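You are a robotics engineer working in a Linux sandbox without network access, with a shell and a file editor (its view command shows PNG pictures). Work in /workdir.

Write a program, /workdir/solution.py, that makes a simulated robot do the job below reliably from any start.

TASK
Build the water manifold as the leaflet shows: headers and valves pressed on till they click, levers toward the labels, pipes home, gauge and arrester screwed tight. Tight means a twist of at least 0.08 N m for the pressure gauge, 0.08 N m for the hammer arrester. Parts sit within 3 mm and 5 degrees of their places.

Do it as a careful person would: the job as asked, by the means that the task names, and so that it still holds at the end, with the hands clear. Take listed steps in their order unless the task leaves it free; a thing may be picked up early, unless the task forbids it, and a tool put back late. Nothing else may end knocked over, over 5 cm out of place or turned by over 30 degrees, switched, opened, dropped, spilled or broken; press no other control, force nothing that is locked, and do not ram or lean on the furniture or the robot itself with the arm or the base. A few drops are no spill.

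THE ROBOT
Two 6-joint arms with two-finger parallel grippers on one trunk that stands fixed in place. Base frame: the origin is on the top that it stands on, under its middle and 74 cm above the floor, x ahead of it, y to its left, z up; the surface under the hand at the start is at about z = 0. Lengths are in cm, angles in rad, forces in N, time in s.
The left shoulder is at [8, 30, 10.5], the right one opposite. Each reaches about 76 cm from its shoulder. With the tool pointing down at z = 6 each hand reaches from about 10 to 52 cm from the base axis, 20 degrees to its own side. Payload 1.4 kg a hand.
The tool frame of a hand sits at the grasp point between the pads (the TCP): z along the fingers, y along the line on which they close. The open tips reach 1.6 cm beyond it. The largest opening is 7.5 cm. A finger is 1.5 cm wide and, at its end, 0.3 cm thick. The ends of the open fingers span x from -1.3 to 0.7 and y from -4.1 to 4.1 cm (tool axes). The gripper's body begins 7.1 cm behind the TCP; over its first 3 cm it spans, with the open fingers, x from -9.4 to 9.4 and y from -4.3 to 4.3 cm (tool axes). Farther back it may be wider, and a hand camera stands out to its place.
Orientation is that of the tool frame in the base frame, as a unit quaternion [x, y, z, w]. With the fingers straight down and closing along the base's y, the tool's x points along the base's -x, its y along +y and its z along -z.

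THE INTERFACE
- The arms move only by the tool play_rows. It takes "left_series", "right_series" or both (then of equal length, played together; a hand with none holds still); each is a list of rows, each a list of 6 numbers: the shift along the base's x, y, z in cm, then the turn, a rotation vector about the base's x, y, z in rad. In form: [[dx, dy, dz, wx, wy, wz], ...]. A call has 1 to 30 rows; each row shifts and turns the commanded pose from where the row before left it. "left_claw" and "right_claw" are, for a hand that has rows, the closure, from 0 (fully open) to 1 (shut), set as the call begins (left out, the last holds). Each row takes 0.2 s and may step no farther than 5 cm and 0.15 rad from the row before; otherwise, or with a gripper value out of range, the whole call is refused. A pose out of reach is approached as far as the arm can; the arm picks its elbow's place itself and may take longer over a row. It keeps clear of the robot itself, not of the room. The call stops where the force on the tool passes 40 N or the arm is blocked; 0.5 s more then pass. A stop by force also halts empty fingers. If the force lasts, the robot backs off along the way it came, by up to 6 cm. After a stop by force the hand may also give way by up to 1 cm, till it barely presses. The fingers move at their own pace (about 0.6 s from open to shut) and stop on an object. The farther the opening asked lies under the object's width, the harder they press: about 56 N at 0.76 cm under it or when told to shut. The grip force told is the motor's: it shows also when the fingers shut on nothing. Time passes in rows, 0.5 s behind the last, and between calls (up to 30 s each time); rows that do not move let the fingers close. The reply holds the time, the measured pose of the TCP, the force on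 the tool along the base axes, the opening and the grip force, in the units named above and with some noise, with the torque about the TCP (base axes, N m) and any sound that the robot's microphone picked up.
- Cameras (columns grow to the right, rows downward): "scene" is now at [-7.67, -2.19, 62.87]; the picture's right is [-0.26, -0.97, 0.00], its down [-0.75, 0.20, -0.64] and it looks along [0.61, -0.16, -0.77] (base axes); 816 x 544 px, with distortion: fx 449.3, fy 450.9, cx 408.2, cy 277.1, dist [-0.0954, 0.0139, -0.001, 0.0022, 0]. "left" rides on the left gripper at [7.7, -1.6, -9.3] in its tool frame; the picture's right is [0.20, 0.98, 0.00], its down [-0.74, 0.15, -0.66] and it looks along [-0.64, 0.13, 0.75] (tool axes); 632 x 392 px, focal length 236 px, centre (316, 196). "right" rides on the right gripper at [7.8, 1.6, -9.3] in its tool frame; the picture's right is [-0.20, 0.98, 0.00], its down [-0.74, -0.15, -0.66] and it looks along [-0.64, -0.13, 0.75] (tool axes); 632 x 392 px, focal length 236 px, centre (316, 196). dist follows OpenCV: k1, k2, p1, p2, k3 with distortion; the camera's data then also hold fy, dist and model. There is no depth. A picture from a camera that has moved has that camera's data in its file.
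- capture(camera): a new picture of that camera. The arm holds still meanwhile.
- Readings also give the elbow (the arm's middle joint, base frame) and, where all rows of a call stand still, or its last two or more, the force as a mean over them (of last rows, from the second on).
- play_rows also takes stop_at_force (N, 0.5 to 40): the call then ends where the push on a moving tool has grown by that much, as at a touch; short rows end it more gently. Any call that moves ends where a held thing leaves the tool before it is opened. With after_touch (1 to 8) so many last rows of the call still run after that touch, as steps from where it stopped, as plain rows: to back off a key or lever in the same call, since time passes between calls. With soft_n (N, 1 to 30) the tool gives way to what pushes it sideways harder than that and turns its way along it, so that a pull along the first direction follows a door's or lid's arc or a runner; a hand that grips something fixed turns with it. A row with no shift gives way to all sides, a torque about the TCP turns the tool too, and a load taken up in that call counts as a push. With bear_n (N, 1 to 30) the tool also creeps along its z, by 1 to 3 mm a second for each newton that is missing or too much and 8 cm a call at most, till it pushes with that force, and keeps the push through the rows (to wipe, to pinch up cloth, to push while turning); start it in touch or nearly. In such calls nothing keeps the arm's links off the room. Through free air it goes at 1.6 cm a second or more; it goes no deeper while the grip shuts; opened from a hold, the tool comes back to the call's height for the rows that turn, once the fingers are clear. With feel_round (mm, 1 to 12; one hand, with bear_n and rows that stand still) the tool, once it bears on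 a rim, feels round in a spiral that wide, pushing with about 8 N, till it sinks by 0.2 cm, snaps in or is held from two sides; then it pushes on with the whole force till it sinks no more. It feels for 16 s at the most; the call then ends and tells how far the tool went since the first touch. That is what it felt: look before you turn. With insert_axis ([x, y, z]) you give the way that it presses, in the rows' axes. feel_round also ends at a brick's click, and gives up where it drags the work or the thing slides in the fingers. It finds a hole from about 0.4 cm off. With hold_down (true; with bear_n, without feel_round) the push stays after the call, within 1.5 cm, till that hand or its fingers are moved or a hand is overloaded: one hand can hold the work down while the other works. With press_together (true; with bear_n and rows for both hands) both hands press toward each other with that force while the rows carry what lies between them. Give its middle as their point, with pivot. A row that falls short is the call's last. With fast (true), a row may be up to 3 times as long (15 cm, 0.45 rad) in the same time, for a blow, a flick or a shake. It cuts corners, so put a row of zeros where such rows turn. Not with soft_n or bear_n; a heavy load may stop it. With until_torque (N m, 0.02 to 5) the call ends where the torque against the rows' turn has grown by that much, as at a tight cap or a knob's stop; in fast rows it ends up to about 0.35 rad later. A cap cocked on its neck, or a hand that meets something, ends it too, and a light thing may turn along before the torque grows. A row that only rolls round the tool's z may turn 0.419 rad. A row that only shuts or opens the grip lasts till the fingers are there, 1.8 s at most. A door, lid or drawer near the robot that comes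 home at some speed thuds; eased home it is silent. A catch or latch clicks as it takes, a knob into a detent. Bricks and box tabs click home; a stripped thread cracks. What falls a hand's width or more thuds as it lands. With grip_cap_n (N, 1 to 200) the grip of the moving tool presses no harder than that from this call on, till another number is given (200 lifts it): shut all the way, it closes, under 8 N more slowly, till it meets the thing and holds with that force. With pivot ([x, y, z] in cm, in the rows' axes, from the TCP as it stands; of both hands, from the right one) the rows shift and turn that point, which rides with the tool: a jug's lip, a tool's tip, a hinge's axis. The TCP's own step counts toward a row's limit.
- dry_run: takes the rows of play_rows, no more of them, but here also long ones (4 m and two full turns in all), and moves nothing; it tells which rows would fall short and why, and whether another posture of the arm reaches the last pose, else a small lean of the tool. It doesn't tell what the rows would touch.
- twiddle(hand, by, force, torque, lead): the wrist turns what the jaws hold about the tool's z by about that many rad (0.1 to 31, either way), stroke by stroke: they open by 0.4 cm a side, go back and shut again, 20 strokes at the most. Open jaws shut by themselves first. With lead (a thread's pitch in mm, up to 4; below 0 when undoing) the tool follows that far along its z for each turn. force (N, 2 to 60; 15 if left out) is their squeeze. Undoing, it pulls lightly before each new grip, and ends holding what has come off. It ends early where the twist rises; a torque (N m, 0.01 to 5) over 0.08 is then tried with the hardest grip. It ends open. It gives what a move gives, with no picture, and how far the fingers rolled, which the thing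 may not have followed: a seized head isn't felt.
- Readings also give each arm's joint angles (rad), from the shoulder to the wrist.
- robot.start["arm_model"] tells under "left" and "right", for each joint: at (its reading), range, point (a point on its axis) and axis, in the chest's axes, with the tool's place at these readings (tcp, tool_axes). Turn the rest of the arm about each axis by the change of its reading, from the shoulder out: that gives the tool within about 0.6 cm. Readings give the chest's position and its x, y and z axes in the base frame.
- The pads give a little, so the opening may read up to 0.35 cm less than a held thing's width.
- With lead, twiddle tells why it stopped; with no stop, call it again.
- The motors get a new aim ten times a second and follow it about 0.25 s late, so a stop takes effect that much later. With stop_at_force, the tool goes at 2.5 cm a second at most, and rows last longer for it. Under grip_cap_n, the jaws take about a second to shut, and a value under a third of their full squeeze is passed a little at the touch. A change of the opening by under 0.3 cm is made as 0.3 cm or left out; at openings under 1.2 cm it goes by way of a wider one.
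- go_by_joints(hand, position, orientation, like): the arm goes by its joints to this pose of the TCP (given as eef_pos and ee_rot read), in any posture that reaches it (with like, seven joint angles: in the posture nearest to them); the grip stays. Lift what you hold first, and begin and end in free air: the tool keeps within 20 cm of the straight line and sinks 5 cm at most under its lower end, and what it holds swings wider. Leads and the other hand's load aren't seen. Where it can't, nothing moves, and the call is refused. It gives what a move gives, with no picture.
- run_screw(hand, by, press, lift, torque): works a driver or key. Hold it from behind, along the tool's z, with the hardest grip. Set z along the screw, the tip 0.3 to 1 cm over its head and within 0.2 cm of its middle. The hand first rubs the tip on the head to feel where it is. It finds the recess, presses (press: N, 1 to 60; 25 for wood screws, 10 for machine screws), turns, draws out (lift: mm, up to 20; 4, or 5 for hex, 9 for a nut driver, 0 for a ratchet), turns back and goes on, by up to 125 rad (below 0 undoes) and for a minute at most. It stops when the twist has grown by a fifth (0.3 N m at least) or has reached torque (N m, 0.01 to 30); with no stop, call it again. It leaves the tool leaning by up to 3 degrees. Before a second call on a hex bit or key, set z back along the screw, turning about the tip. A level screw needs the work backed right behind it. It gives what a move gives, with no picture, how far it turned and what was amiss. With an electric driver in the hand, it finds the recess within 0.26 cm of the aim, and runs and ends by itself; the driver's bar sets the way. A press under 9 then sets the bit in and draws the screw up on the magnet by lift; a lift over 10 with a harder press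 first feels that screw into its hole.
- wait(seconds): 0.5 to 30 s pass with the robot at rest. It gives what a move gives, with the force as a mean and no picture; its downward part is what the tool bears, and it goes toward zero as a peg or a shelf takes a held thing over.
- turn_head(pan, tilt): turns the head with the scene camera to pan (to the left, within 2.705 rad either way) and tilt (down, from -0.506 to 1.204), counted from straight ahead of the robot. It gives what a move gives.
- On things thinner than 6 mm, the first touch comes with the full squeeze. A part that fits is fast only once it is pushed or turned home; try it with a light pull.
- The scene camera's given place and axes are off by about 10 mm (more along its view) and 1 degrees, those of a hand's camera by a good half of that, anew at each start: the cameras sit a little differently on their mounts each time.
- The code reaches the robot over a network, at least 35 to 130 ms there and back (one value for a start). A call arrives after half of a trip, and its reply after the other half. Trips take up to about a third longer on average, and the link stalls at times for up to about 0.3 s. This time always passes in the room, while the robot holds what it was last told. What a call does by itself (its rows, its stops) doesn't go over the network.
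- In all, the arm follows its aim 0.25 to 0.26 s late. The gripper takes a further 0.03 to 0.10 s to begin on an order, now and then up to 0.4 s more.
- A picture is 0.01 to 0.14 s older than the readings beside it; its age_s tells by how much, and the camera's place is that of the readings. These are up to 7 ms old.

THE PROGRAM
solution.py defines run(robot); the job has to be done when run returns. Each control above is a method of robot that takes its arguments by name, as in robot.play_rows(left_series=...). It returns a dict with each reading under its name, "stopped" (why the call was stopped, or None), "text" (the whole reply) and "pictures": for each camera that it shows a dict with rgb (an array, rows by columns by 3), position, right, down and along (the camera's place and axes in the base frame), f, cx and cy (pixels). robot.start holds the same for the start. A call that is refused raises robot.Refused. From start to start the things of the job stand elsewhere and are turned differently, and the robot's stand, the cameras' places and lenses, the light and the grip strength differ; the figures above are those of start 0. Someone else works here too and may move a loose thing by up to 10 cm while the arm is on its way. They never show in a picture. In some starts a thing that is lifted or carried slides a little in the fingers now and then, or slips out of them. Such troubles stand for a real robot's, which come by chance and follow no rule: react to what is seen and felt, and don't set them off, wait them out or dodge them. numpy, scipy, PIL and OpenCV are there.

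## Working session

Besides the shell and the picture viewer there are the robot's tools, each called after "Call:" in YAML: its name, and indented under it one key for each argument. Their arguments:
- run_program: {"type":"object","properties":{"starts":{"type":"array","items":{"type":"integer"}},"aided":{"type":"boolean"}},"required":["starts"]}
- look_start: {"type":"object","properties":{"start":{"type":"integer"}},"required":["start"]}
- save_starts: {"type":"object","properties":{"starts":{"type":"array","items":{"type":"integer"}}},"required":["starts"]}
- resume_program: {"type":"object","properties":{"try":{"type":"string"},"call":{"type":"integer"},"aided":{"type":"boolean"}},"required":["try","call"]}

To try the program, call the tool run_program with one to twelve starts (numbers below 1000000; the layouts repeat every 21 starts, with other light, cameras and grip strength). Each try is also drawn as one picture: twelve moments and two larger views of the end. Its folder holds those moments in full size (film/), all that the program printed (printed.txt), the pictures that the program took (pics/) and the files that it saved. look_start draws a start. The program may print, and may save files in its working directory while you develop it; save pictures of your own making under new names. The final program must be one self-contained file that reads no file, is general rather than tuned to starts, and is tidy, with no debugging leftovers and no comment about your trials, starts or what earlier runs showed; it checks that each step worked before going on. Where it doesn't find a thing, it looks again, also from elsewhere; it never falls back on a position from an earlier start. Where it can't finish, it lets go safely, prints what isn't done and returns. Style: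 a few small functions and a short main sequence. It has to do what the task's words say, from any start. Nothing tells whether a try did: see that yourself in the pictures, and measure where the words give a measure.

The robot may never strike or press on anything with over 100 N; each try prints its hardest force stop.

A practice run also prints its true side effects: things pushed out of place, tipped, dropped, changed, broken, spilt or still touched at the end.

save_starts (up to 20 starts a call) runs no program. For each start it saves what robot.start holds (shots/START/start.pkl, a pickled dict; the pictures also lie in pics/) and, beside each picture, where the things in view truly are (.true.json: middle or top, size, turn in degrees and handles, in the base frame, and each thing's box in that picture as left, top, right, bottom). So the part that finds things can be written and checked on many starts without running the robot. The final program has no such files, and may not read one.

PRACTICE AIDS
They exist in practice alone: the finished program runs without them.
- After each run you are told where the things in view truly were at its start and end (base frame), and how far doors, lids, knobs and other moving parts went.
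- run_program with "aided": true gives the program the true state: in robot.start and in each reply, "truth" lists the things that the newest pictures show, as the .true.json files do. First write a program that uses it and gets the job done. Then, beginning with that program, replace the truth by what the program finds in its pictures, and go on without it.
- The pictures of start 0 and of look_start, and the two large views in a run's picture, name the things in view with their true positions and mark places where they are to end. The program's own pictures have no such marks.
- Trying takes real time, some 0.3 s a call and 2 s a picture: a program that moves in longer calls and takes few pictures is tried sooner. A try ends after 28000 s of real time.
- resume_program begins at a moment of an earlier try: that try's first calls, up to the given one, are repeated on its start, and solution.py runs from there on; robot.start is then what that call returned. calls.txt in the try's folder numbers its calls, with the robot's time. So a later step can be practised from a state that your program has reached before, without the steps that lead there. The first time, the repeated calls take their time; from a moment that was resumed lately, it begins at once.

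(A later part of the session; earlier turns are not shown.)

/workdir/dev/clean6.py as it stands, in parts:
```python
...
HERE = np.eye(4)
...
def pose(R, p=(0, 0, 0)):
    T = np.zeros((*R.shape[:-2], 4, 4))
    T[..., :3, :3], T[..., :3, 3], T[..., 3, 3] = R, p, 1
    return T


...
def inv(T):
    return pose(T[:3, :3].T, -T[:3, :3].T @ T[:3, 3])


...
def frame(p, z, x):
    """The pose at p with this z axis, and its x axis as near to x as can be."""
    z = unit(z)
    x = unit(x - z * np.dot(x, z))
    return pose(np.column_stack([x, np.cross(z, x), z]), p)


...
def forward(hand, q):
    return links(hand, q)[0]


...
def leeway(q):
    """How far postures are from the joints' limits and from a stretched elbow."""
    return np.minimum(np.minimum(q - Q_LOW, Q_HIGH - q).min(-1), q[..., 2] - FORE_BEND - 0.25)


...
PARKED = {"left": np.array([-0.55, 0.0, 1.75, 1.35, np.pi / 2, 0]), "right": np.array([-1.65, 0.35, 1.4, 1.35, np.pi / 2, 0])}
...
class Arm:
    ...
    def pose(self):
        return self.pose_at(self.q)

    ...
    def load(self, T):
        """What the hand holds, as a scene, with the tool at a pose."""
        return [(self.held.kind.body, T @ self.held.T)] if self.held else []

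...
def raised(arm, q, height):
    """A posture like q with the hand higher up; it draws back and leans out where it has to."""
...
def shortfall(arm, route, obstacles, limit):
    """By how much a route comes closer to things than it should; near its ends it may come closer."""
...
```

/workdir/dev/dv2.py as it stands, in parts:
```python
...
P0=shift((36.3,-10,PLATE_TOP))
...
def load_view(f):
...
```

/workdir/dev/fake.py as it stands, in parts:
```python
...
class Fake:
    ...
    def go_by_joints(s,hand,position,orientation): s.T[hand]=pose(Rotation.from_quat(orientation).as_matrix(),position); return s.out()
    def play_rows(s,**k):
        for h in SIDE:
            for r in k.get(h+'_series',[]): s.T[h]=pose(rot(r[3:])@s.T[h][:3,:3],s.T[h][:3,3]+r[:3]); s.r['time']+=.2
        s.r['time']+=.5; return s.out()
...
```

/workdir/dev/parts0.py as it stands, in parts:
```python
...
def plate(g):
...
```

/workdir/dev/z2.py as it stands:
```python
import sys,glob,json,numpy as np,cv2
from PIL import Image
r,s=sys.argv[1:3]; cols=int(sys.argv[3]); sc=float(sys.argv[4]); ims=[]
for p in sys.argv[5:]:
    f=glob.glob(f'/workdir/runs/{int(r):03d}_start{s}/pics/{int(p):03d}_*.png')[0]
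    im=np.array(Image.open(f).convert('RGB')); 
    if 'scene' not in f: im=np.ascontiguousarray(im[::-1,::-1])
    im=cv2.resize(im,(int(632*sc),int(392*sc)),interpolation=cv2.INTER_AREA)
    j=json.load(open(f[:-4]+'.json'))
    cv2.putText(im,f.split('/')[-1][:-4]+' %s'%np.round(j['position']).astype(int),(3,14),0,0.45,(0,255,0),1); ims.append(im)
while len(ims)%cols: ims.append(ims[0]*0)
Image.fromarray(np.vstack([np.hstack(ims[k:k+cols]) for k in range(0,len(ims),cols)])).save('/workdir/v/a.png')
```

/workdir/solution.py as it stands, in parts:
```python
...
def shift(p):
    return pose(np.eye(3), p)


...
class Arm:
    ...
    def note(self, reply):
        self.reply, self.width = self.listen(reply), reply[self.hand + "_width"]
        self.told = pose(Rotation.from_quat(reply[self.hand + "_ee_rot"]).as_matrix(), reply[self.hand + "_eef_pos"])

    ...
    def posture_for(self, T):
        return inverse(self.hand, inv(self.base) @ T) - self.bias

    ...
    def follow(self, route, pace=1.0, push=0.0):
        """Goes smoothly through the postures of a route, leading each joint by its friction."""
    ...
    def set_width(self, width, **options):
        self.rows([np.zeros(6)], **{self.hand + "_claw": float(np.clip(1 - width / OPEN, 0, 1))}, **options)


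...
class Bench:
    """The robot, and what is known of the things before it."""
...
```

View /workdir/v/a.png

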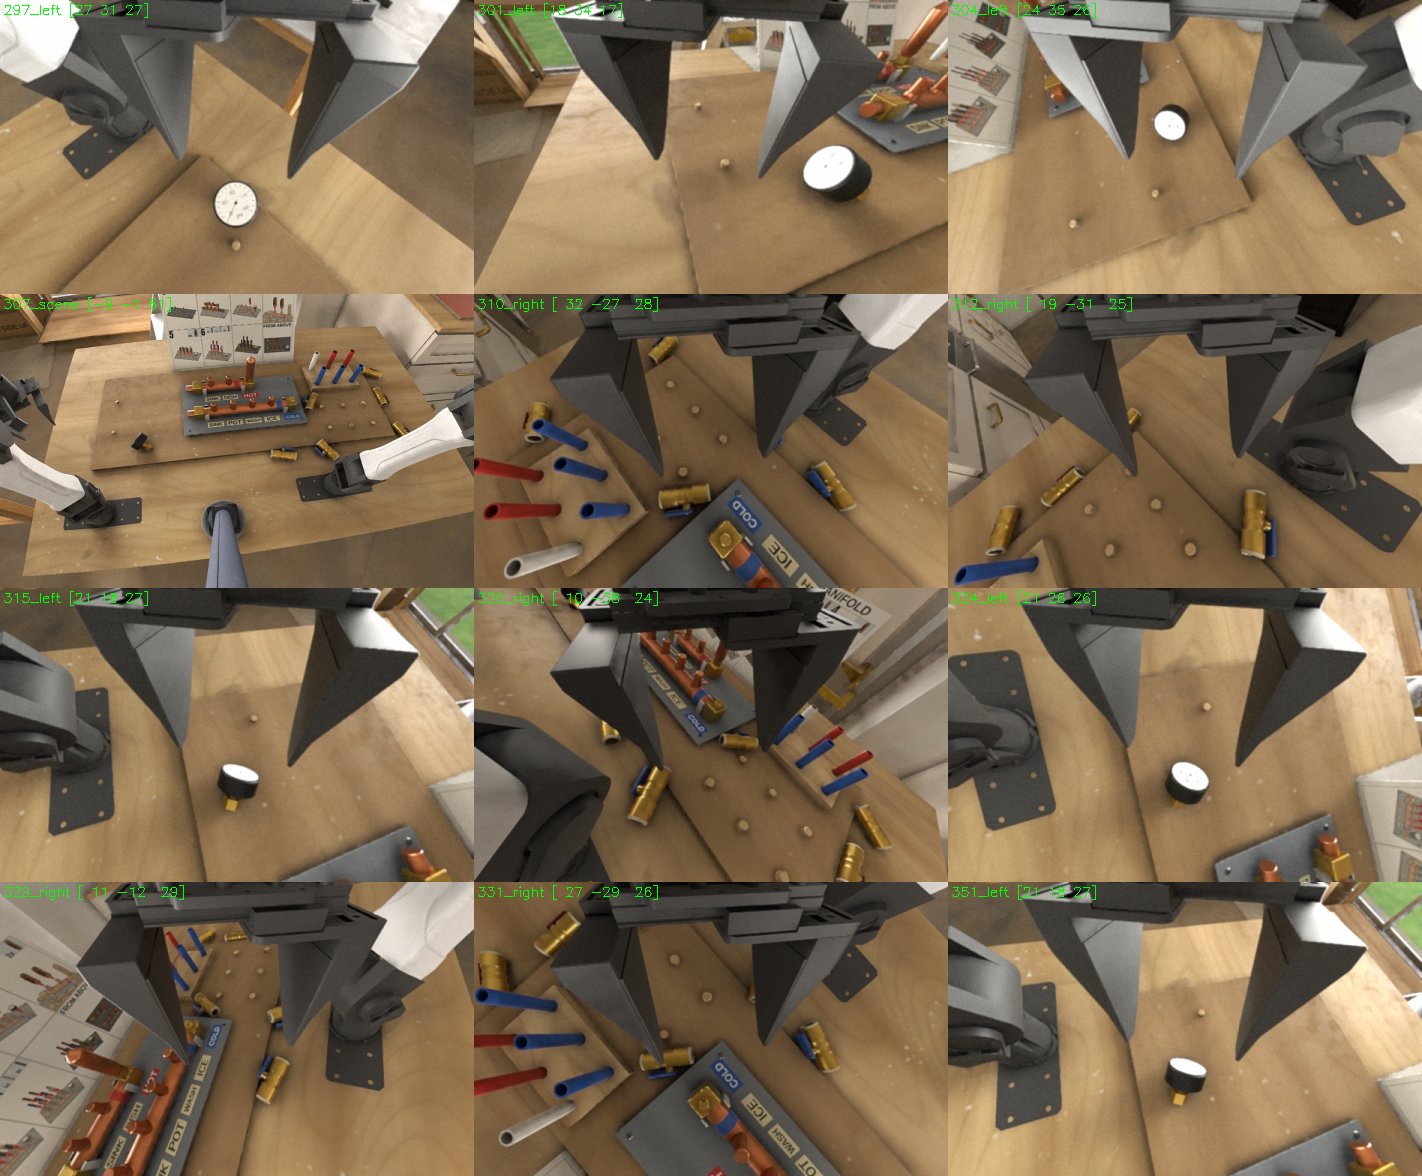

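View /workdir/runs/028_start85/film.png

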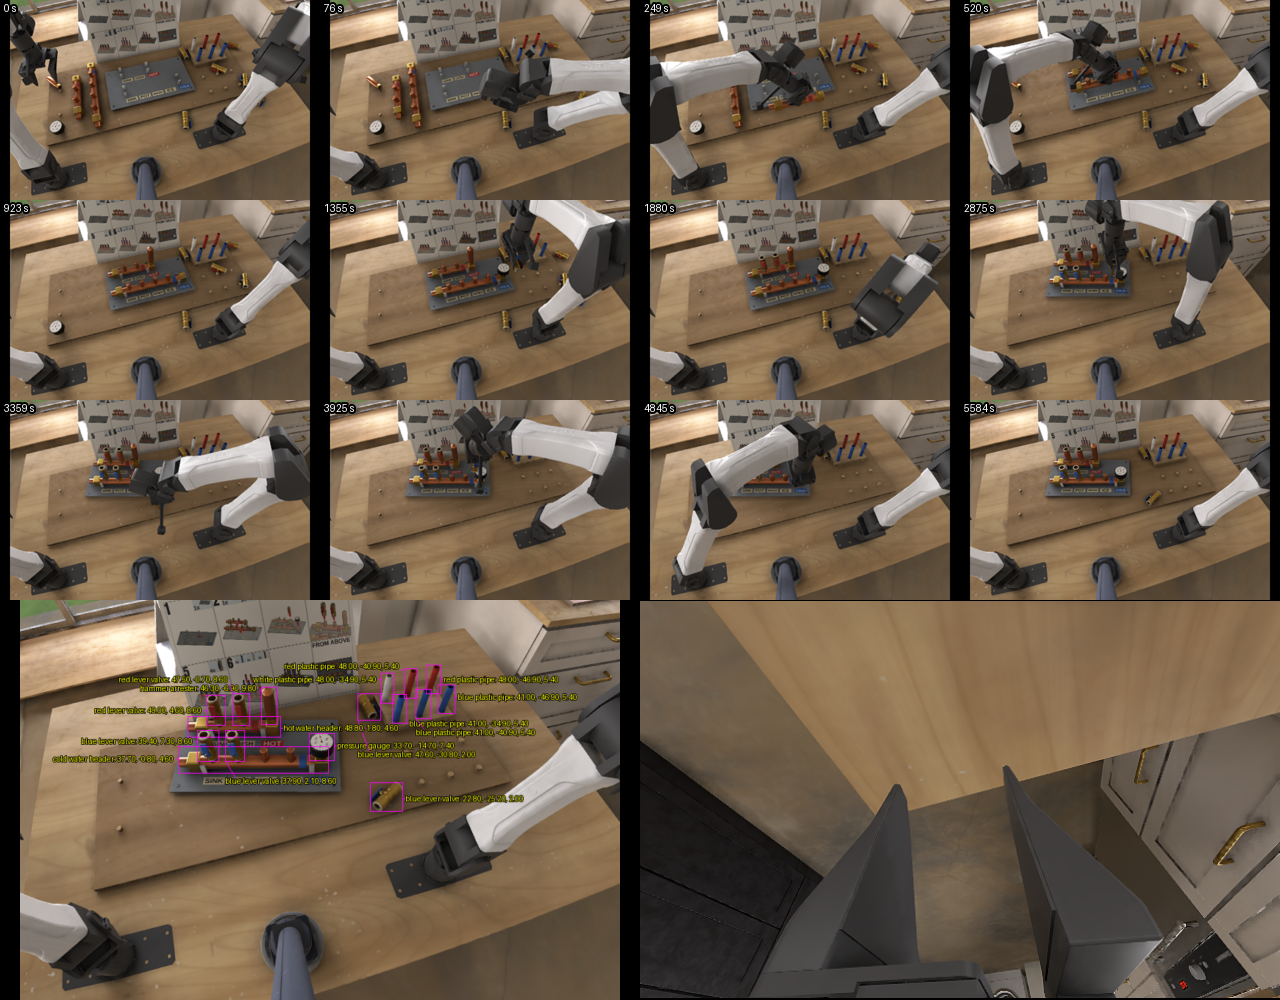

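```bash
cd /workdir/runs/028_start85; python3 - <<'EOF'
import glob,json,numpy as np
caps=[l.split() for l in open('calls.txt') if 'capture' in l]
fs=sorted([f for f in glob.glob('pics/*.json') if not f.startswith('pics/000')],key=lambda f:int(f[5:].split('_')[0]))
print(len(caps),len(fs))
for c,f in zip(caps,fs):
    if 2350<float(c[1])<3900: print('%s:%s%s@%d'%(f[5:].split('_')[0],f.split('_')[1][0],tuple(np.round(json.load(open(f))['position']).astype(int).tolist()),float(c[1])),end=' ')
EOF
```

```text
422 422
927:r(19, -7, 29)@2355 930:r(15, 0, 16)@2374 938:r(15, 0, 16)@2387 940:r(23, -5, 20)@2407 943:r(23, -5, 19)@2412 945:r(23, -5, 19)@2415 947:r(23, -5, 19)@2419 950:r(23, -5, 18)@2428 957:r(23, -5, 17)@2437 961:r(23, -5, 20)@2441 965:r(13, -28, 23)@2455 975:l(-1, -16, 14)@2495 990:r(17, -22, 22)@2528 996:l(1, -16, 12)@2564 1015:r(17, -22, 22)@2605 1021:l(18, -18, 18)@2644 1037:r(17, -22, 22)@2678 1040:r(9, -17, 16)@2697 1047:r(9, -17, 16)@2708 1049:r(22, -26, 18)@2726 1061:r(25, -20, 18)@2758 1068:r(25, -20, 18)@2769 1071:r(16, -21, 9)@2792 1079:r(16, -4, 18)@2815 1086:r(17, -4, 18)@2825 1088:r(24, -10, 22)@2847 1091:r(23, -11, 22)@2853 1093:r(23, -11, 22)@2857 1095:r(24, -11, 22)@2862 1097:r(23, -11, 22)@2866 1099:r(23, -11, 22)@2870 1102:r(23, -11, 22)@2875 1105:r(23, -11, 21)@2885 1107:r(23, -11, 21)@2887 1110:r(23, -11, 20)@2893 1112:r(23, -11, 20)@2898 1114:r(22, -10, 20)@2903 1116:r(22, -10, 19)@2908 1118:r(22, -10, 19)@2913 1120:r(23, -10, 20)@2917 1124:r(23, -10, 21)@2922 1126:r(13, -13, 14)@2939 1136:r(20, -14, 26)@2963 1138:r(11, -19, 23)@2972 1146:l(-1, -16, 11)@3007 1167:r(13, -15, 24)@3048 1173:l(-1, -15, 11)@3080 1191:r(13, -15, 24)@3118 1194:r(5, -13, 13)@3134 1202:r(6, -13, 13)@3147 1210:r(9, -29, 24)@3175 1215:r(25, -20, 18)@3197 1222:r(26, -20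, 18)@3208 1225:r(22, -28, 9)@3231 1233:r(12, -13, 15)@3254 1240:r(13, -14, 15)@3265 1242:r(22, -11, 19)@3286 1245:r(22, -11, 19)@3292 1247:r(22, -11, 19)@3296 1249:r(22, -11, 19)@3301 1251:r(22, -11, 18)@3305 1253:r(22, -11, 17)@3310 1255:r(22, -11, 17)@3315 1258:r(23, -9, 13)@3324 1269:r(22, -9, 14)@3339 1271:r(12, -7, 10)@3357 1282:r(20, -9, 26)@3382 1286:r(32, -13, 19)@3412 1294:r(32, -13, 19)@3425 1296:r(23, -22, 18)@3447 1307:r(25, -14, 18)@3479 1315:r(25, -14, 18)@3493 1318:r(10, -9, 8)@3513 1330:l(20, 1, 12)@3551 1340:l(20, 1, 12)@3569 1342:l(21, -15, 17)@3591 1345:l(21, -15, 17)@3597 1347:l(21, -15, 17)@3601 1349:l(22, -15, 17)@3605 1351:l(22, -15, 17)@3609 1353:l(22, -15, 17)@3614 1355:l(22, -15, 17)@3618 1359:l(22, -15, 20)@3623 1361:l(12, -7, 11)@3641 1372:l(25, -1, 22)@3673 1382:l(26, -1, 20)@3690 1384:l(35, -8, 26)@3711 1387:l(34, -8, 26)@3716 1389:l(34, -8, 26)@3720 1391:l(34, -8, 26)@3724 1394:l(34, -8, 26)@3729 1396:l(34, -8, 26)@3733 1398:l(34, -8, 26)@3737 1401:l(34, -8, 26)@3747 1403:l(34, -9, 26)@3749 1407:l(33, -8, 29)@3754 1409:l(24, -6, 21)@3771 1422:r(16, -19, 11)@3816 1426:r(23, -11, 28)@3833 1430:r(11, -6, 11)@3860 1438:r(11, -6, 11)@3873 1440:r(22, -10, 16)@3894 1443:r(22, -10, 15)@3899 
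```

```bash
cd /workdir/dev; python3 z2.py 28 85 4 0.6 957 961 965 975 990 996 1015 1021 1037 1040 1047 1049 1061 1068 1071 1079 1086 1088 1091 1102; awk '$2>2440 && $2<2860' ../runs/028_start85/calls.txt | awk '{printf "%s:%d%s ", $1, $2, substr($4,1,1)}'
```

```text
896:2441p 897:2441c 898:2450p 899:2455p 900:2455c 901:2478p 902:2481p 903:2482p 904:2489p 905:2492p 906:2492g 907:2493g 908:2494p 909:2495g 910:2495c 911:2496p 912:2497g 913:2498p 914:2498g 915:2499p 916:2500g 917:2501p 918:2502g 919:2502p 920:2503g 921:2516p 922:2520p 923:2527p 924:2528p 925:2528c 926:2551p 927:2552p 928:2553p 929:2560p 930:2564p 931:2564c 932:2568p 933:2569p 934:2570g 935:2571p 936:2572g 937:2572p 938:2573g 939:2574p 940:2575g 941:2576p 942:2576p 943:2577p 944:2579p 945:2593p 946:2596p 947:2603p 948:2604p 949:2605c 950:2626p 951:2627p 952:2636p 953:2642p 954:2644p 955:2644c 956:2647p 957:2647g 958:2648p 959:2649g 960:2650p 961:2651g 962:2651p 963:2652g 964:2653p 965:2662p 966:2668p 967:2672p 968:2678p 969:2678c 970:2694p 971:2697p 972:2697c 973:2700p 974:2702p 975:2704p 976:2705p 977:2707p 978:2708p 979:2708c 980:2726p 981:2726c 982:2728p 983:2731p 984:2733p 985:2735p 986:2736p 987:2737p 988:2739p 989:2747p 990:2754p 991:2758p 992:2758c 993:2761p 994:2763p 995:2765p 996:2766p 997:2768p 998:2769p 999:2769c 1000:2790p 1001:2792p 1002:2792c 1003:2794p 1004:2796p 1005:2797p 1006:2798p 1007:2800p 1008:2808p 1009:2814p 1010:2815c 1011:2818p 1012:2819p 1013:2822p 1014:2823p 1015:2824p 1016:2825p 1017:2825c 1018:2847p 1019:2847c 1020:2850p 1021:2853p 1022:2853c 1023:2857p 1024:2857c 
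```

View /workdir/v/a.png

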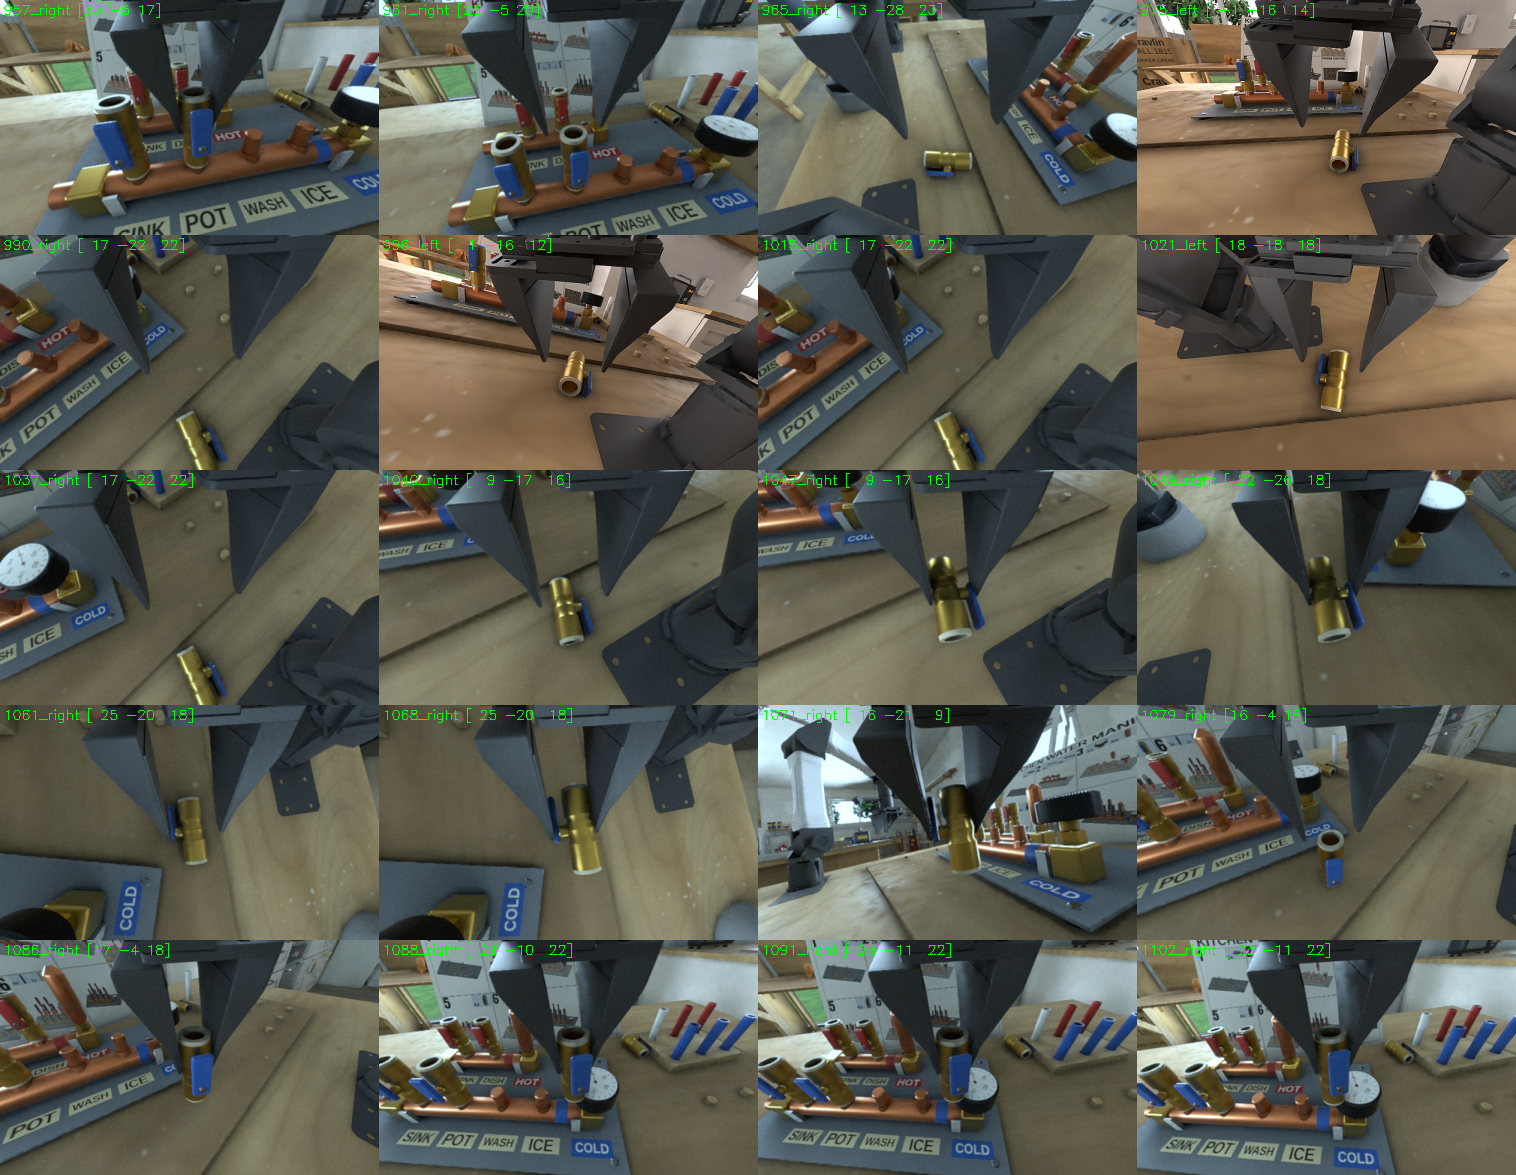

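```bash
cd /workdir; grep -h "out of reach" runs/027_start43/log.txt | cut -c1-330 | sed -n '1p;6p;7p;13,20p'; echo; for f in runs/02[467]*/log.txt; do n=$(grep -c "robot's body" $f); [ $n -gt 0 ] && echo -n "${f:5:11}:$n "; done; echo; grep -h "out of reach" runs/02[467]*/log.txt | sed -E 's/.*\(rows? [0-9, to-]*: //; s/;.*//' | sort | uniq -c; ls runs/028_start85/pics | grep scene.png | tr '\n' ' '; grep -l dry_run dev/*.py
```

```text
1086.8 c419 p74    say play_rows right hand out of reach, approached as far as the arm can: row 22 (row 22: the arm would meet the robot's body; short by 0.2 cm and 0.087 rad)
1096.3 c431 p75    say play_rows right hand out of reach, approached as far as the arm can: row 1 (row 1: the arm would meet the robot's body; short by 0.5 cm and 0.14 rad)
1097.9 c433 p75    say play_rows right hand out of reach, approached as far as the arm can: row 1 (row 1: the arm would meet the robot's body; short by 0.5 cm and 0.14 rad)
2057.4 c744 p137    say play_rows left hand out of reach, approached as far as the arm can: row 3 (row 3: the arm would meet the robot's body; short by 1.1 cm and 0.0 rad)
2059.0 c746 p137    say play_rows left hand out of reach, approached as far as the arm can: row 1 (row 1: the arm would meet the robot's body; short by 1.9 cm and 0.017 rad)
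2060.6 c748 p137    say play_rows left hand out of reach, approached as far as the arm can: row 1 (row 1: the arm would meet the robot's body; short by 1.8 cm and 0.017 rad)
2062.2 c750 p137    say play_rows left hand out of reach, approached as far as the arm can: row 1 (row 1: the arm would meet the robot's body; short by 1.9 cm and 0.017 rad)
2347.3 c840 p154    say play_rows left hand out of reach, approached as far as the arm can: row 1 (row 1: the arm would meet the robot's body; short by 2.5 cm and 0.07 rad)
2348.9 c842 p154    say play_rows left hand out of reach, approached as far as the arm can: row 1 (row 1: the arm would meet the robot's body; short by 3.3 cm and 0.052 rad)
2350.5 c844 p154    say play_rows left hand out of reach, approached as far as the arm can: row 1 (row 1: the arm would meet the robot's body; short by 3.1 cm and 0.052 rad)
2352.1 c846 p154    say play_rows left hand out of reach, approached as far as the arm can: row 1 (row 1: the arm would meet the robot's body; short by 3.0 cm and 0.052 rad)

024_start0/:5 024_start14:1 024_start17:2 024_start18:7 024_start19:6 024_start20:1 024_start3/:10 024_start30:7 024_start34:11 026_start17:4 026_start22:25 026_start25:15 026_start26:3 026_start27:2 026_start29:5 026_start32:9 026_start33:18 026_start37:7 027_start38:5 027_start43:29 027_start44:4 027_start46:8 027_start47:4 027_start48:2 027_start50:8 027_start53:3 027_start54:4 027_start58:11 
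      1 1410.5 c532 p105 SETBACK out of reach
      1 1570.2 c564 p112 SETBACK out of reach
      1 1582.4 c599 p132 SETBACK out of reach
     10 the arm would meet the other arm
    216 the arm would meet the robot's body
000_scene.png 003_scene.png 004_scene.png 011_scene.png 435_scene.png dev/ex4.py
dev/ex6.py
```

```bash
cd /workdir/dev; cat > z3.py <<'EOF'
from dv2 import *
D='/workdir/runs/028_start85/pics/'
def cam(n):
    j=json.load(open(D+n+'.json')); return pose(Rotation.from_matrix(np.column_stack([j['right'],j['down'],j['along']])).as_matrix(),j['position'])
L=load_view('/workdir/runs/027_start43/view154.pkl'); b=L.b
print([p.kind.name[:8] for p in b.mounted], b.plate[:3,3])
b.plate=P0.copy()
for a in b.arms: a.bias=np.zeros(6); a.base=HERE; a.shunned=[]; a.held=None
for p in b.loose: p.T=inv(L.W)@p.T
mount=frame((7.7,-1.6,-9.3),(-0.64,0.13,0.75),(0.20,0.98,0))
A=b.arms[0]
for n in ('975_left','996_left','1021_left'):
    T=cam(n)@inv(mount); A.told=T; A.width=5.4
    print(n,T[:3,3],A.q,leeway(A.q))
    obstacles=b.obstacles(A); goal=PARKED['left']
    def climb(q,height): return [q,*(raised(A,q,step) for step in range(height,0,-6)[::-1])]
    for a,c in ((0,0),(4,4),(0,7),(7,0),(8,8),(13,5),(5,13),(13,13),(19,19),(26,26)):
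        route=climb(A.q,a)+climb(goal,c)[::-1]
        ln=abs(np.diff(route,axis=0)*(1.2,1.2,1,.8,.8,.7)).max(1).sum()
        print('  ',a,c,round(shortfall(A,route,obstacles,9),2),'rows',int(3+ln/0.075),[forward('left',q)[:3,3].round(0).tolist() for q in route[1:4]])
EOF
python3 z3.py; grep -n -A6 "dry_run" ex4.py | head -30
```

```text
['hot wate', 'cold wat', 'hammer a', 'pressure', 'red leve', 'red leve', 'blue lev', 'blue lev', 'blue lev'] [37.352 -9.756  1.8  ]
975_left [  9.747 -17.067   8.486] [1.544 0.812 0.832 1.406 1.966 1.315] 0.12985494754496774
   0 0 3.24 rows 36 [[26.0, 42.0, 14.0]]
   4 4 1.09 rows 40 [[10.0, -16.0, 13.0], [27.0, 43.0, 18.0], [26.0, 42.0, 14.0]]
   0 7 2.57 rows 41 [[29.0, 44.0, 21.0], [26.0, 42.0, 15.0], [26.0, 42.0, 14.0]]
   7 0 0.64 rows 39 [[10.0, -17.0, 9.0], [9.0, -16.0, 16.0], [26.0, 42.0, 14.0]]
   8 8 0.06 rows 46 [[10.0, -18.0, 11.0], [10.0, -17.0, 17.0], [30.0, 45.0, 22.0]]
   13 5 0.09 rows 45 [[10.0, -17.0, 9.0], [9.0, -16.0, 16.0], [9.0, -17.0, 23.0]]
   5 13 0.05 rows 48 [[10.0, -17.0, 14.0], [35.0, 48.0, 28.0], [29.0, 44.0, 21.0]]
   13 13 0.09 rows 52 [[10.0, -17.0, 9.0], [9.0, -16.0, 16.0], [9.0, -17.0, 23.0]]
   19 19 3.23 rows 59 [[10.0, -17.0, 9.0], [9.0, -16.0, 16.0], [9.0, -17.0, 23.0]]
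   26 26 4.74 rows 83 [[10.0, -18.0, 11.0], [10.0, -17.0, 17.0], [9.0, -14.0, 24.0]]
996_left [ 11.255 -17.721   5.752] [1.481 0.551 1.41  0.827 1.873 1.26 ] 0.7094178052760247
   0 0 3.39 rows 35 [[26.0, 42.0, 14.0]]
   4 4 2.71 rows 39 [[11.0, -18.0, 10.0], [27.0, 43.0, 18.0], [26.0, 42.0, 14.0]]
   0 7 3.26 rows 40 [[29.0, 44.0, 21.0], [26.0, 42.0, 15.0], [26.0, 42.0, 14.0]]
   7 0 2.62 rows 39 [[11.0, -18.0, 7.0], [11.0, -18.0, 13.0], [26.0, 42.0, 14.0]]
   8 8 0.43 rows 45 [[11.0, -18.0, 8.0], [11.0, -18.0, 14.0], [30.0, 45.0, 22.0]]
   13 5 0.0 rows 47 [[11.0, -18.0, 7.0], [11.0, -18.0, 13.0], [11.0, -18.0, 19.0]]
   5 13 1.35 rows 48 [[11.0, -18.0, 11.0], [35.0, 48.0, 28.0], [29.0, 44.0, 21.0]]
   13 13 0.0 rows 54 [[11.0, -18.0, 7.0], [11.0, -18.0, 13.0], [11.0, -18.0, 19.0]]
   19 19 1.22 rows 60 [[11.0, -18.0, 7.0], [11.0, -18.0, 13.0], [11.0, -18.0, 19.0]]
   26 26 5.15 rows 76 [[11.0, -18.0, 8.0], [11.0, -18.0, 14.0], [11.0, -16.0, 20.0]]
1021_left [ 12.976 -18.77    6.538] [ 1.606  0.831  0.964  1.301  1.846 -1.745] 0.23477592597755104
   0 0 3.0 rows 37 [[26.0, 42.0, 14.0]]
   4 4 2.51 rows 42 [[13.0, -19.0, 11.0], [27.0, 43.0, 18.0], [26.0, 42.0, 14.0]]
   0 7 3.38 rows 42 [[29.0, 44.0, 21.0], [26.0, 42.0, 15.0], [26.0, 42.0, 14.0]]
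   7 0 1.58 rows 39 [[13.0, -19.0, 8.0], [13.0, -18.0, 14.0], [26.0, 42.0, 14.0]]
   8 8 1.52 rows 46 [[13.0, -19.0, 9.0], [13.0, -19.0, 15.0], [30.0, 45.0, 22.0]]
   13 5 1.6 rows 45 [[13.0, -19.0, 8.0], [13.0, -18.0, 14.0], [12.0, -17.0, 20.0]]
   5 13 1.61 rows 51 [[13.0, -20.0, 12.0], [35.0, 48.0, 28.0], [29.0, 44.0, 21.0]]
   13 13 1.6 rows 52 [[13.0, -19.0, 8.0], [13.0, -18.0, 14.0], [12.0, -17.0, 20.0]]
   19 19 3.6 rows 58 [[13.0, -19.0, 8.0], [13.0, -18.0, 14.0], [12.0, -17.0, 20.0]]
   26 26 5.88 rows 79 [[13.0, -19.0, 9.0], [13.0, -19.0, 15.0], [12.0, -19.0, 22.0]]
38:            print(robot.dry_run(left_series=[[0,0,3,0,0,0]])['text'])
39-            A.line(shift((0,0,3))@A.cmd,'up'); A.dither(); A.cmd=A.read(); A.line(P); A.dither()
40-    if w==4:
41-        for d in ((0,0,4),(0,0,4.3),(3,5,8),(3,5,8)):
42-            T=shift(d)@P; A.r=robot.go_by_joints(hand='left',position=list(T[:3,3]),orientation=list(Rotation.from_matrix(T[:3,:3]).as_quat())); A.cmd=T; A.log('joints'); A.dither()
43-        A.line(P); A.dither()
44-        A.poses([A.cmd]*10,'feel',bear_n=20,feel_round=4,hold_down=False); A.poses([A.cmd]*2,'still')
```

```bash
cd /workdir; cat > dev/ex9.py <<'EOF'

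np.set_printoptions(precision=2, suppress=True, linewidth=200)
def say(tag, r, A=None):
    extra=[l for l in r['text'].split('\n') if l and not l.startswith(('left_', 'right_', 'chest', 'head', 'time', 'left joints', 'right joints', 'truth','stops so'))]
    print(tag, r.get('time'), r.get('left_eef_pos'), ' / '.join(extra)[:420])
def run(robot):
    b=Bench(robot); L,R=b.arms
    def go(A,q):
        A.follow([q]); print('at',A.told[:3,3],'aim',A.aim[:3,3])
    R.follow([raised(R,R.q,8),raised(R,PARKED['right'],8),PARKED['right']])
    q=np.array([1.606,0.831,0.964,1.301,1.846,-1.745]); T=forward('left',q)
    L.set_width(5.4)
    L.follow([raised(L,L.q,10),L.posture_for(shift((3,6,12))@T)]); print(L.told[:3,3])
    L.follow([L.posture_for(shift((3,6,2))@T)]); print(L.told[:3,3],L.aim[:3,3])
    rows=[[-0.3,-1,0,0,0,0]]*14+[[0.3,1,0,0,0,0]]*14
    d=robot.dry_run(left_series=rows); print('dry keys',list(d),d['text'][:900])
    d=robot.dry_run(left_series=[[0,0,3,0,0,0]]); print('dry ok',d['text'][:500])
    r=robot.play_rows(left_series=rows); say('rows',r); print('stopped',r['stopped'])
    r=robot.play_rows(left_series=[[0]*6]*3); say('zero',r)
    for k in range(4):
        r=robot.play_rows(left_series=[[0,1,0,0,0,0]]*2); say('back2',r)
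    r=robot.play_rows(left_series=[[0,-1,0,0,0,0]]*8+[[0,-4.5,0,0,0,0]]*3); say('in again',r); L.note(r)
    for dz in (0,1):
        try:
            P=shift((0,0,dz))@L.told
            r=robot.go_by_joints(hand='left',position=P[:3,3].tolist(),orientation=Rotation.from_matrix(P[:3,:3]).as_quat().tolist()); say('joints',r)
        except robot.Refused as e: print('refused',str(e)[:300])
    r=robot.play_rows(left_series=[[0,0,1,0,0,0]]*8); say('up8',r)
    r=robot.play_rows(left_series=[[0,1,0,0,0,0]]*8); say('back8',r)
EOF
cat src/*.py | grep -v -E '^\s*LOG\(' | cat - dev/ex9.py > solution.py
```

```text
(no output)
```

Call:
run_program:
  starts: [1]
  aided: true

```text
start 1: the program ran to its end; ended at 39 s after 21 calls; force stops 0; side effects: none; picture: runs/029_start1/film.png
truly, at the start (base frame, cm): blue plastic pipe middle [40.8, -35.0, 5.4], turned -90.0 degrees; blue plastic pipe middle [40.8, -41.0, 5.4], turned -90.0 degrees; blue plastic pipe middle [40.8, -47.0, 5.4], turned -90.0 degrees; white plastic pipe middle [47.8, -35.0, 5.4], turned -90.0 degrees; red plastic pipe middle [47.8, -41.0, 5.4], turned -90.0 degrees; red plastic pipe middle [47.8, -47.0, 5.4], turned -90.0 degrees; cold water header middle [36.1, 13.5, 3.7], turned 0.0 degrees; pressure gauge middle [23.2, 28.1, 3.2], turned 112.0 degrees; blue lever valve middle [14.5, -53.8, 1.1], turned -149.0 degrees; blue lever valve middle [14.4, -19.5, 1.1], turned -106.0 degrees; blue lever valve middle [24.8, -50.6, 2.0], turned 62.0 degrees; blue lever valve middle [47.4, -30.9, 2.0], turned -87.0 degrees; hot water header middle [36.1, 20.5, 3.7], turned 0.0 degrees; hammer arrester middle [47.3, 31.3, 2.2], turned -50.0 degrees; red lever valve middle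 [33.8, -42.4, 2.0], turned 133.0 degrees; red lever valve middle [47.1, -57.5, 1.3], turned -42.0 degrees
truly, at the end (base frame, cm): blue plastic pipe middle [40.8, -35.0, 5.4], turned -90.0 degrees; blue plastic pipe middle [40.8, -41.0, 5.4], turned -90.0 degrees; blue plastic pipe middle [40.8, -47.0, 5.4], turned -90.0 degrees; white plastic pipe middle [47.8, -35.0, 5.4], turned -90.0 degrees; red plastic pipe middle [47.8, -41.0, 5.4], turned -90.0 degrees; red plastic pipe middle [47.8, -47.0, 5.4], turned -90.0 degrees; cold water header middle [36.1, 13.5, 3.7], turned 0.0 degrees; blue lever valve middle [24.8, -50.6, 2.0], turned 62.0 degrees; blue lever valve middle [47.4, -30.9, 2.0], turned -87.0 degrees; hot water header middle [36.1, 20.5, 3.7], turned 0.0 degrees; hammer arrester middle [47.3, 31.3, 2.2], turned -50.0 degrees; red lever valve middle [33.8, -42.4, 2.0], turned 133.0 degrees; red lever valve middle [47.1, -57.5, 1.3], turned -42.0 degrees; manifold mounting plate middle [36.3, -10.0, 2.7], turned -90.0 degrees; plumbing parts board middle [36.3, -10.0, 1.4], turned -90.0 degrees
[ 15.98 -14.74  20.23]
[ 16.02 -12.72   8.41] [ 16.07 -12.94   9.52]
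dry keys ['stopped', 'text', 'left hand would fall short', 'truth', 'pictures'] left hand would fall short: row 10, 11, 12, 13, 14 (row 10: joint 4 at its end (1 is at the shoulder); short by 1.2 cm and 0.0 rad; another posture of the arm reaches the last pose)
dry ok every row is in reach
rows 26.9 [13.79, -22.07, 10.4] left hand out of reach, approached as far as the arm can: row 10 (row 10: joint 4 at its end (1 is at the shoulder); short by 1.2 cm and 0.0 rad)
stopped None
zero 28.1 [13.78, -22.19, 10.55] 
back2 29.1 [13.79, -19.38, 8.4] 
back2 30.1 [13.76, -17.4, 8.19] 
back2 31.1 [13.74, -15.51, 8.32] 
back2 32.1 [13.73, -13.47, 8.39] 
in again 34.5 [13.54, -22.45, 9.83] left hand out of reach, approached as far as the arm can: row 9 (row 9: joint 4 at its end (1 is at the shoulder); short by 4.2 cm and 0.0 rad)
joints 35.3 [13.59, -22.42, 9.86] 
joints 36.1 [13.59, -23.1, 12.12] 
up8 36.9 [13.66, -22.8, 11.23] left hand out of reach, approached as far as the arm can: row 1 (row 1: joint 4 at its end (1 is at the shoulder); short by 0.7 cm and 0.0 rad)
back8 39.1 [13.76, -13.87, 10.05]
```

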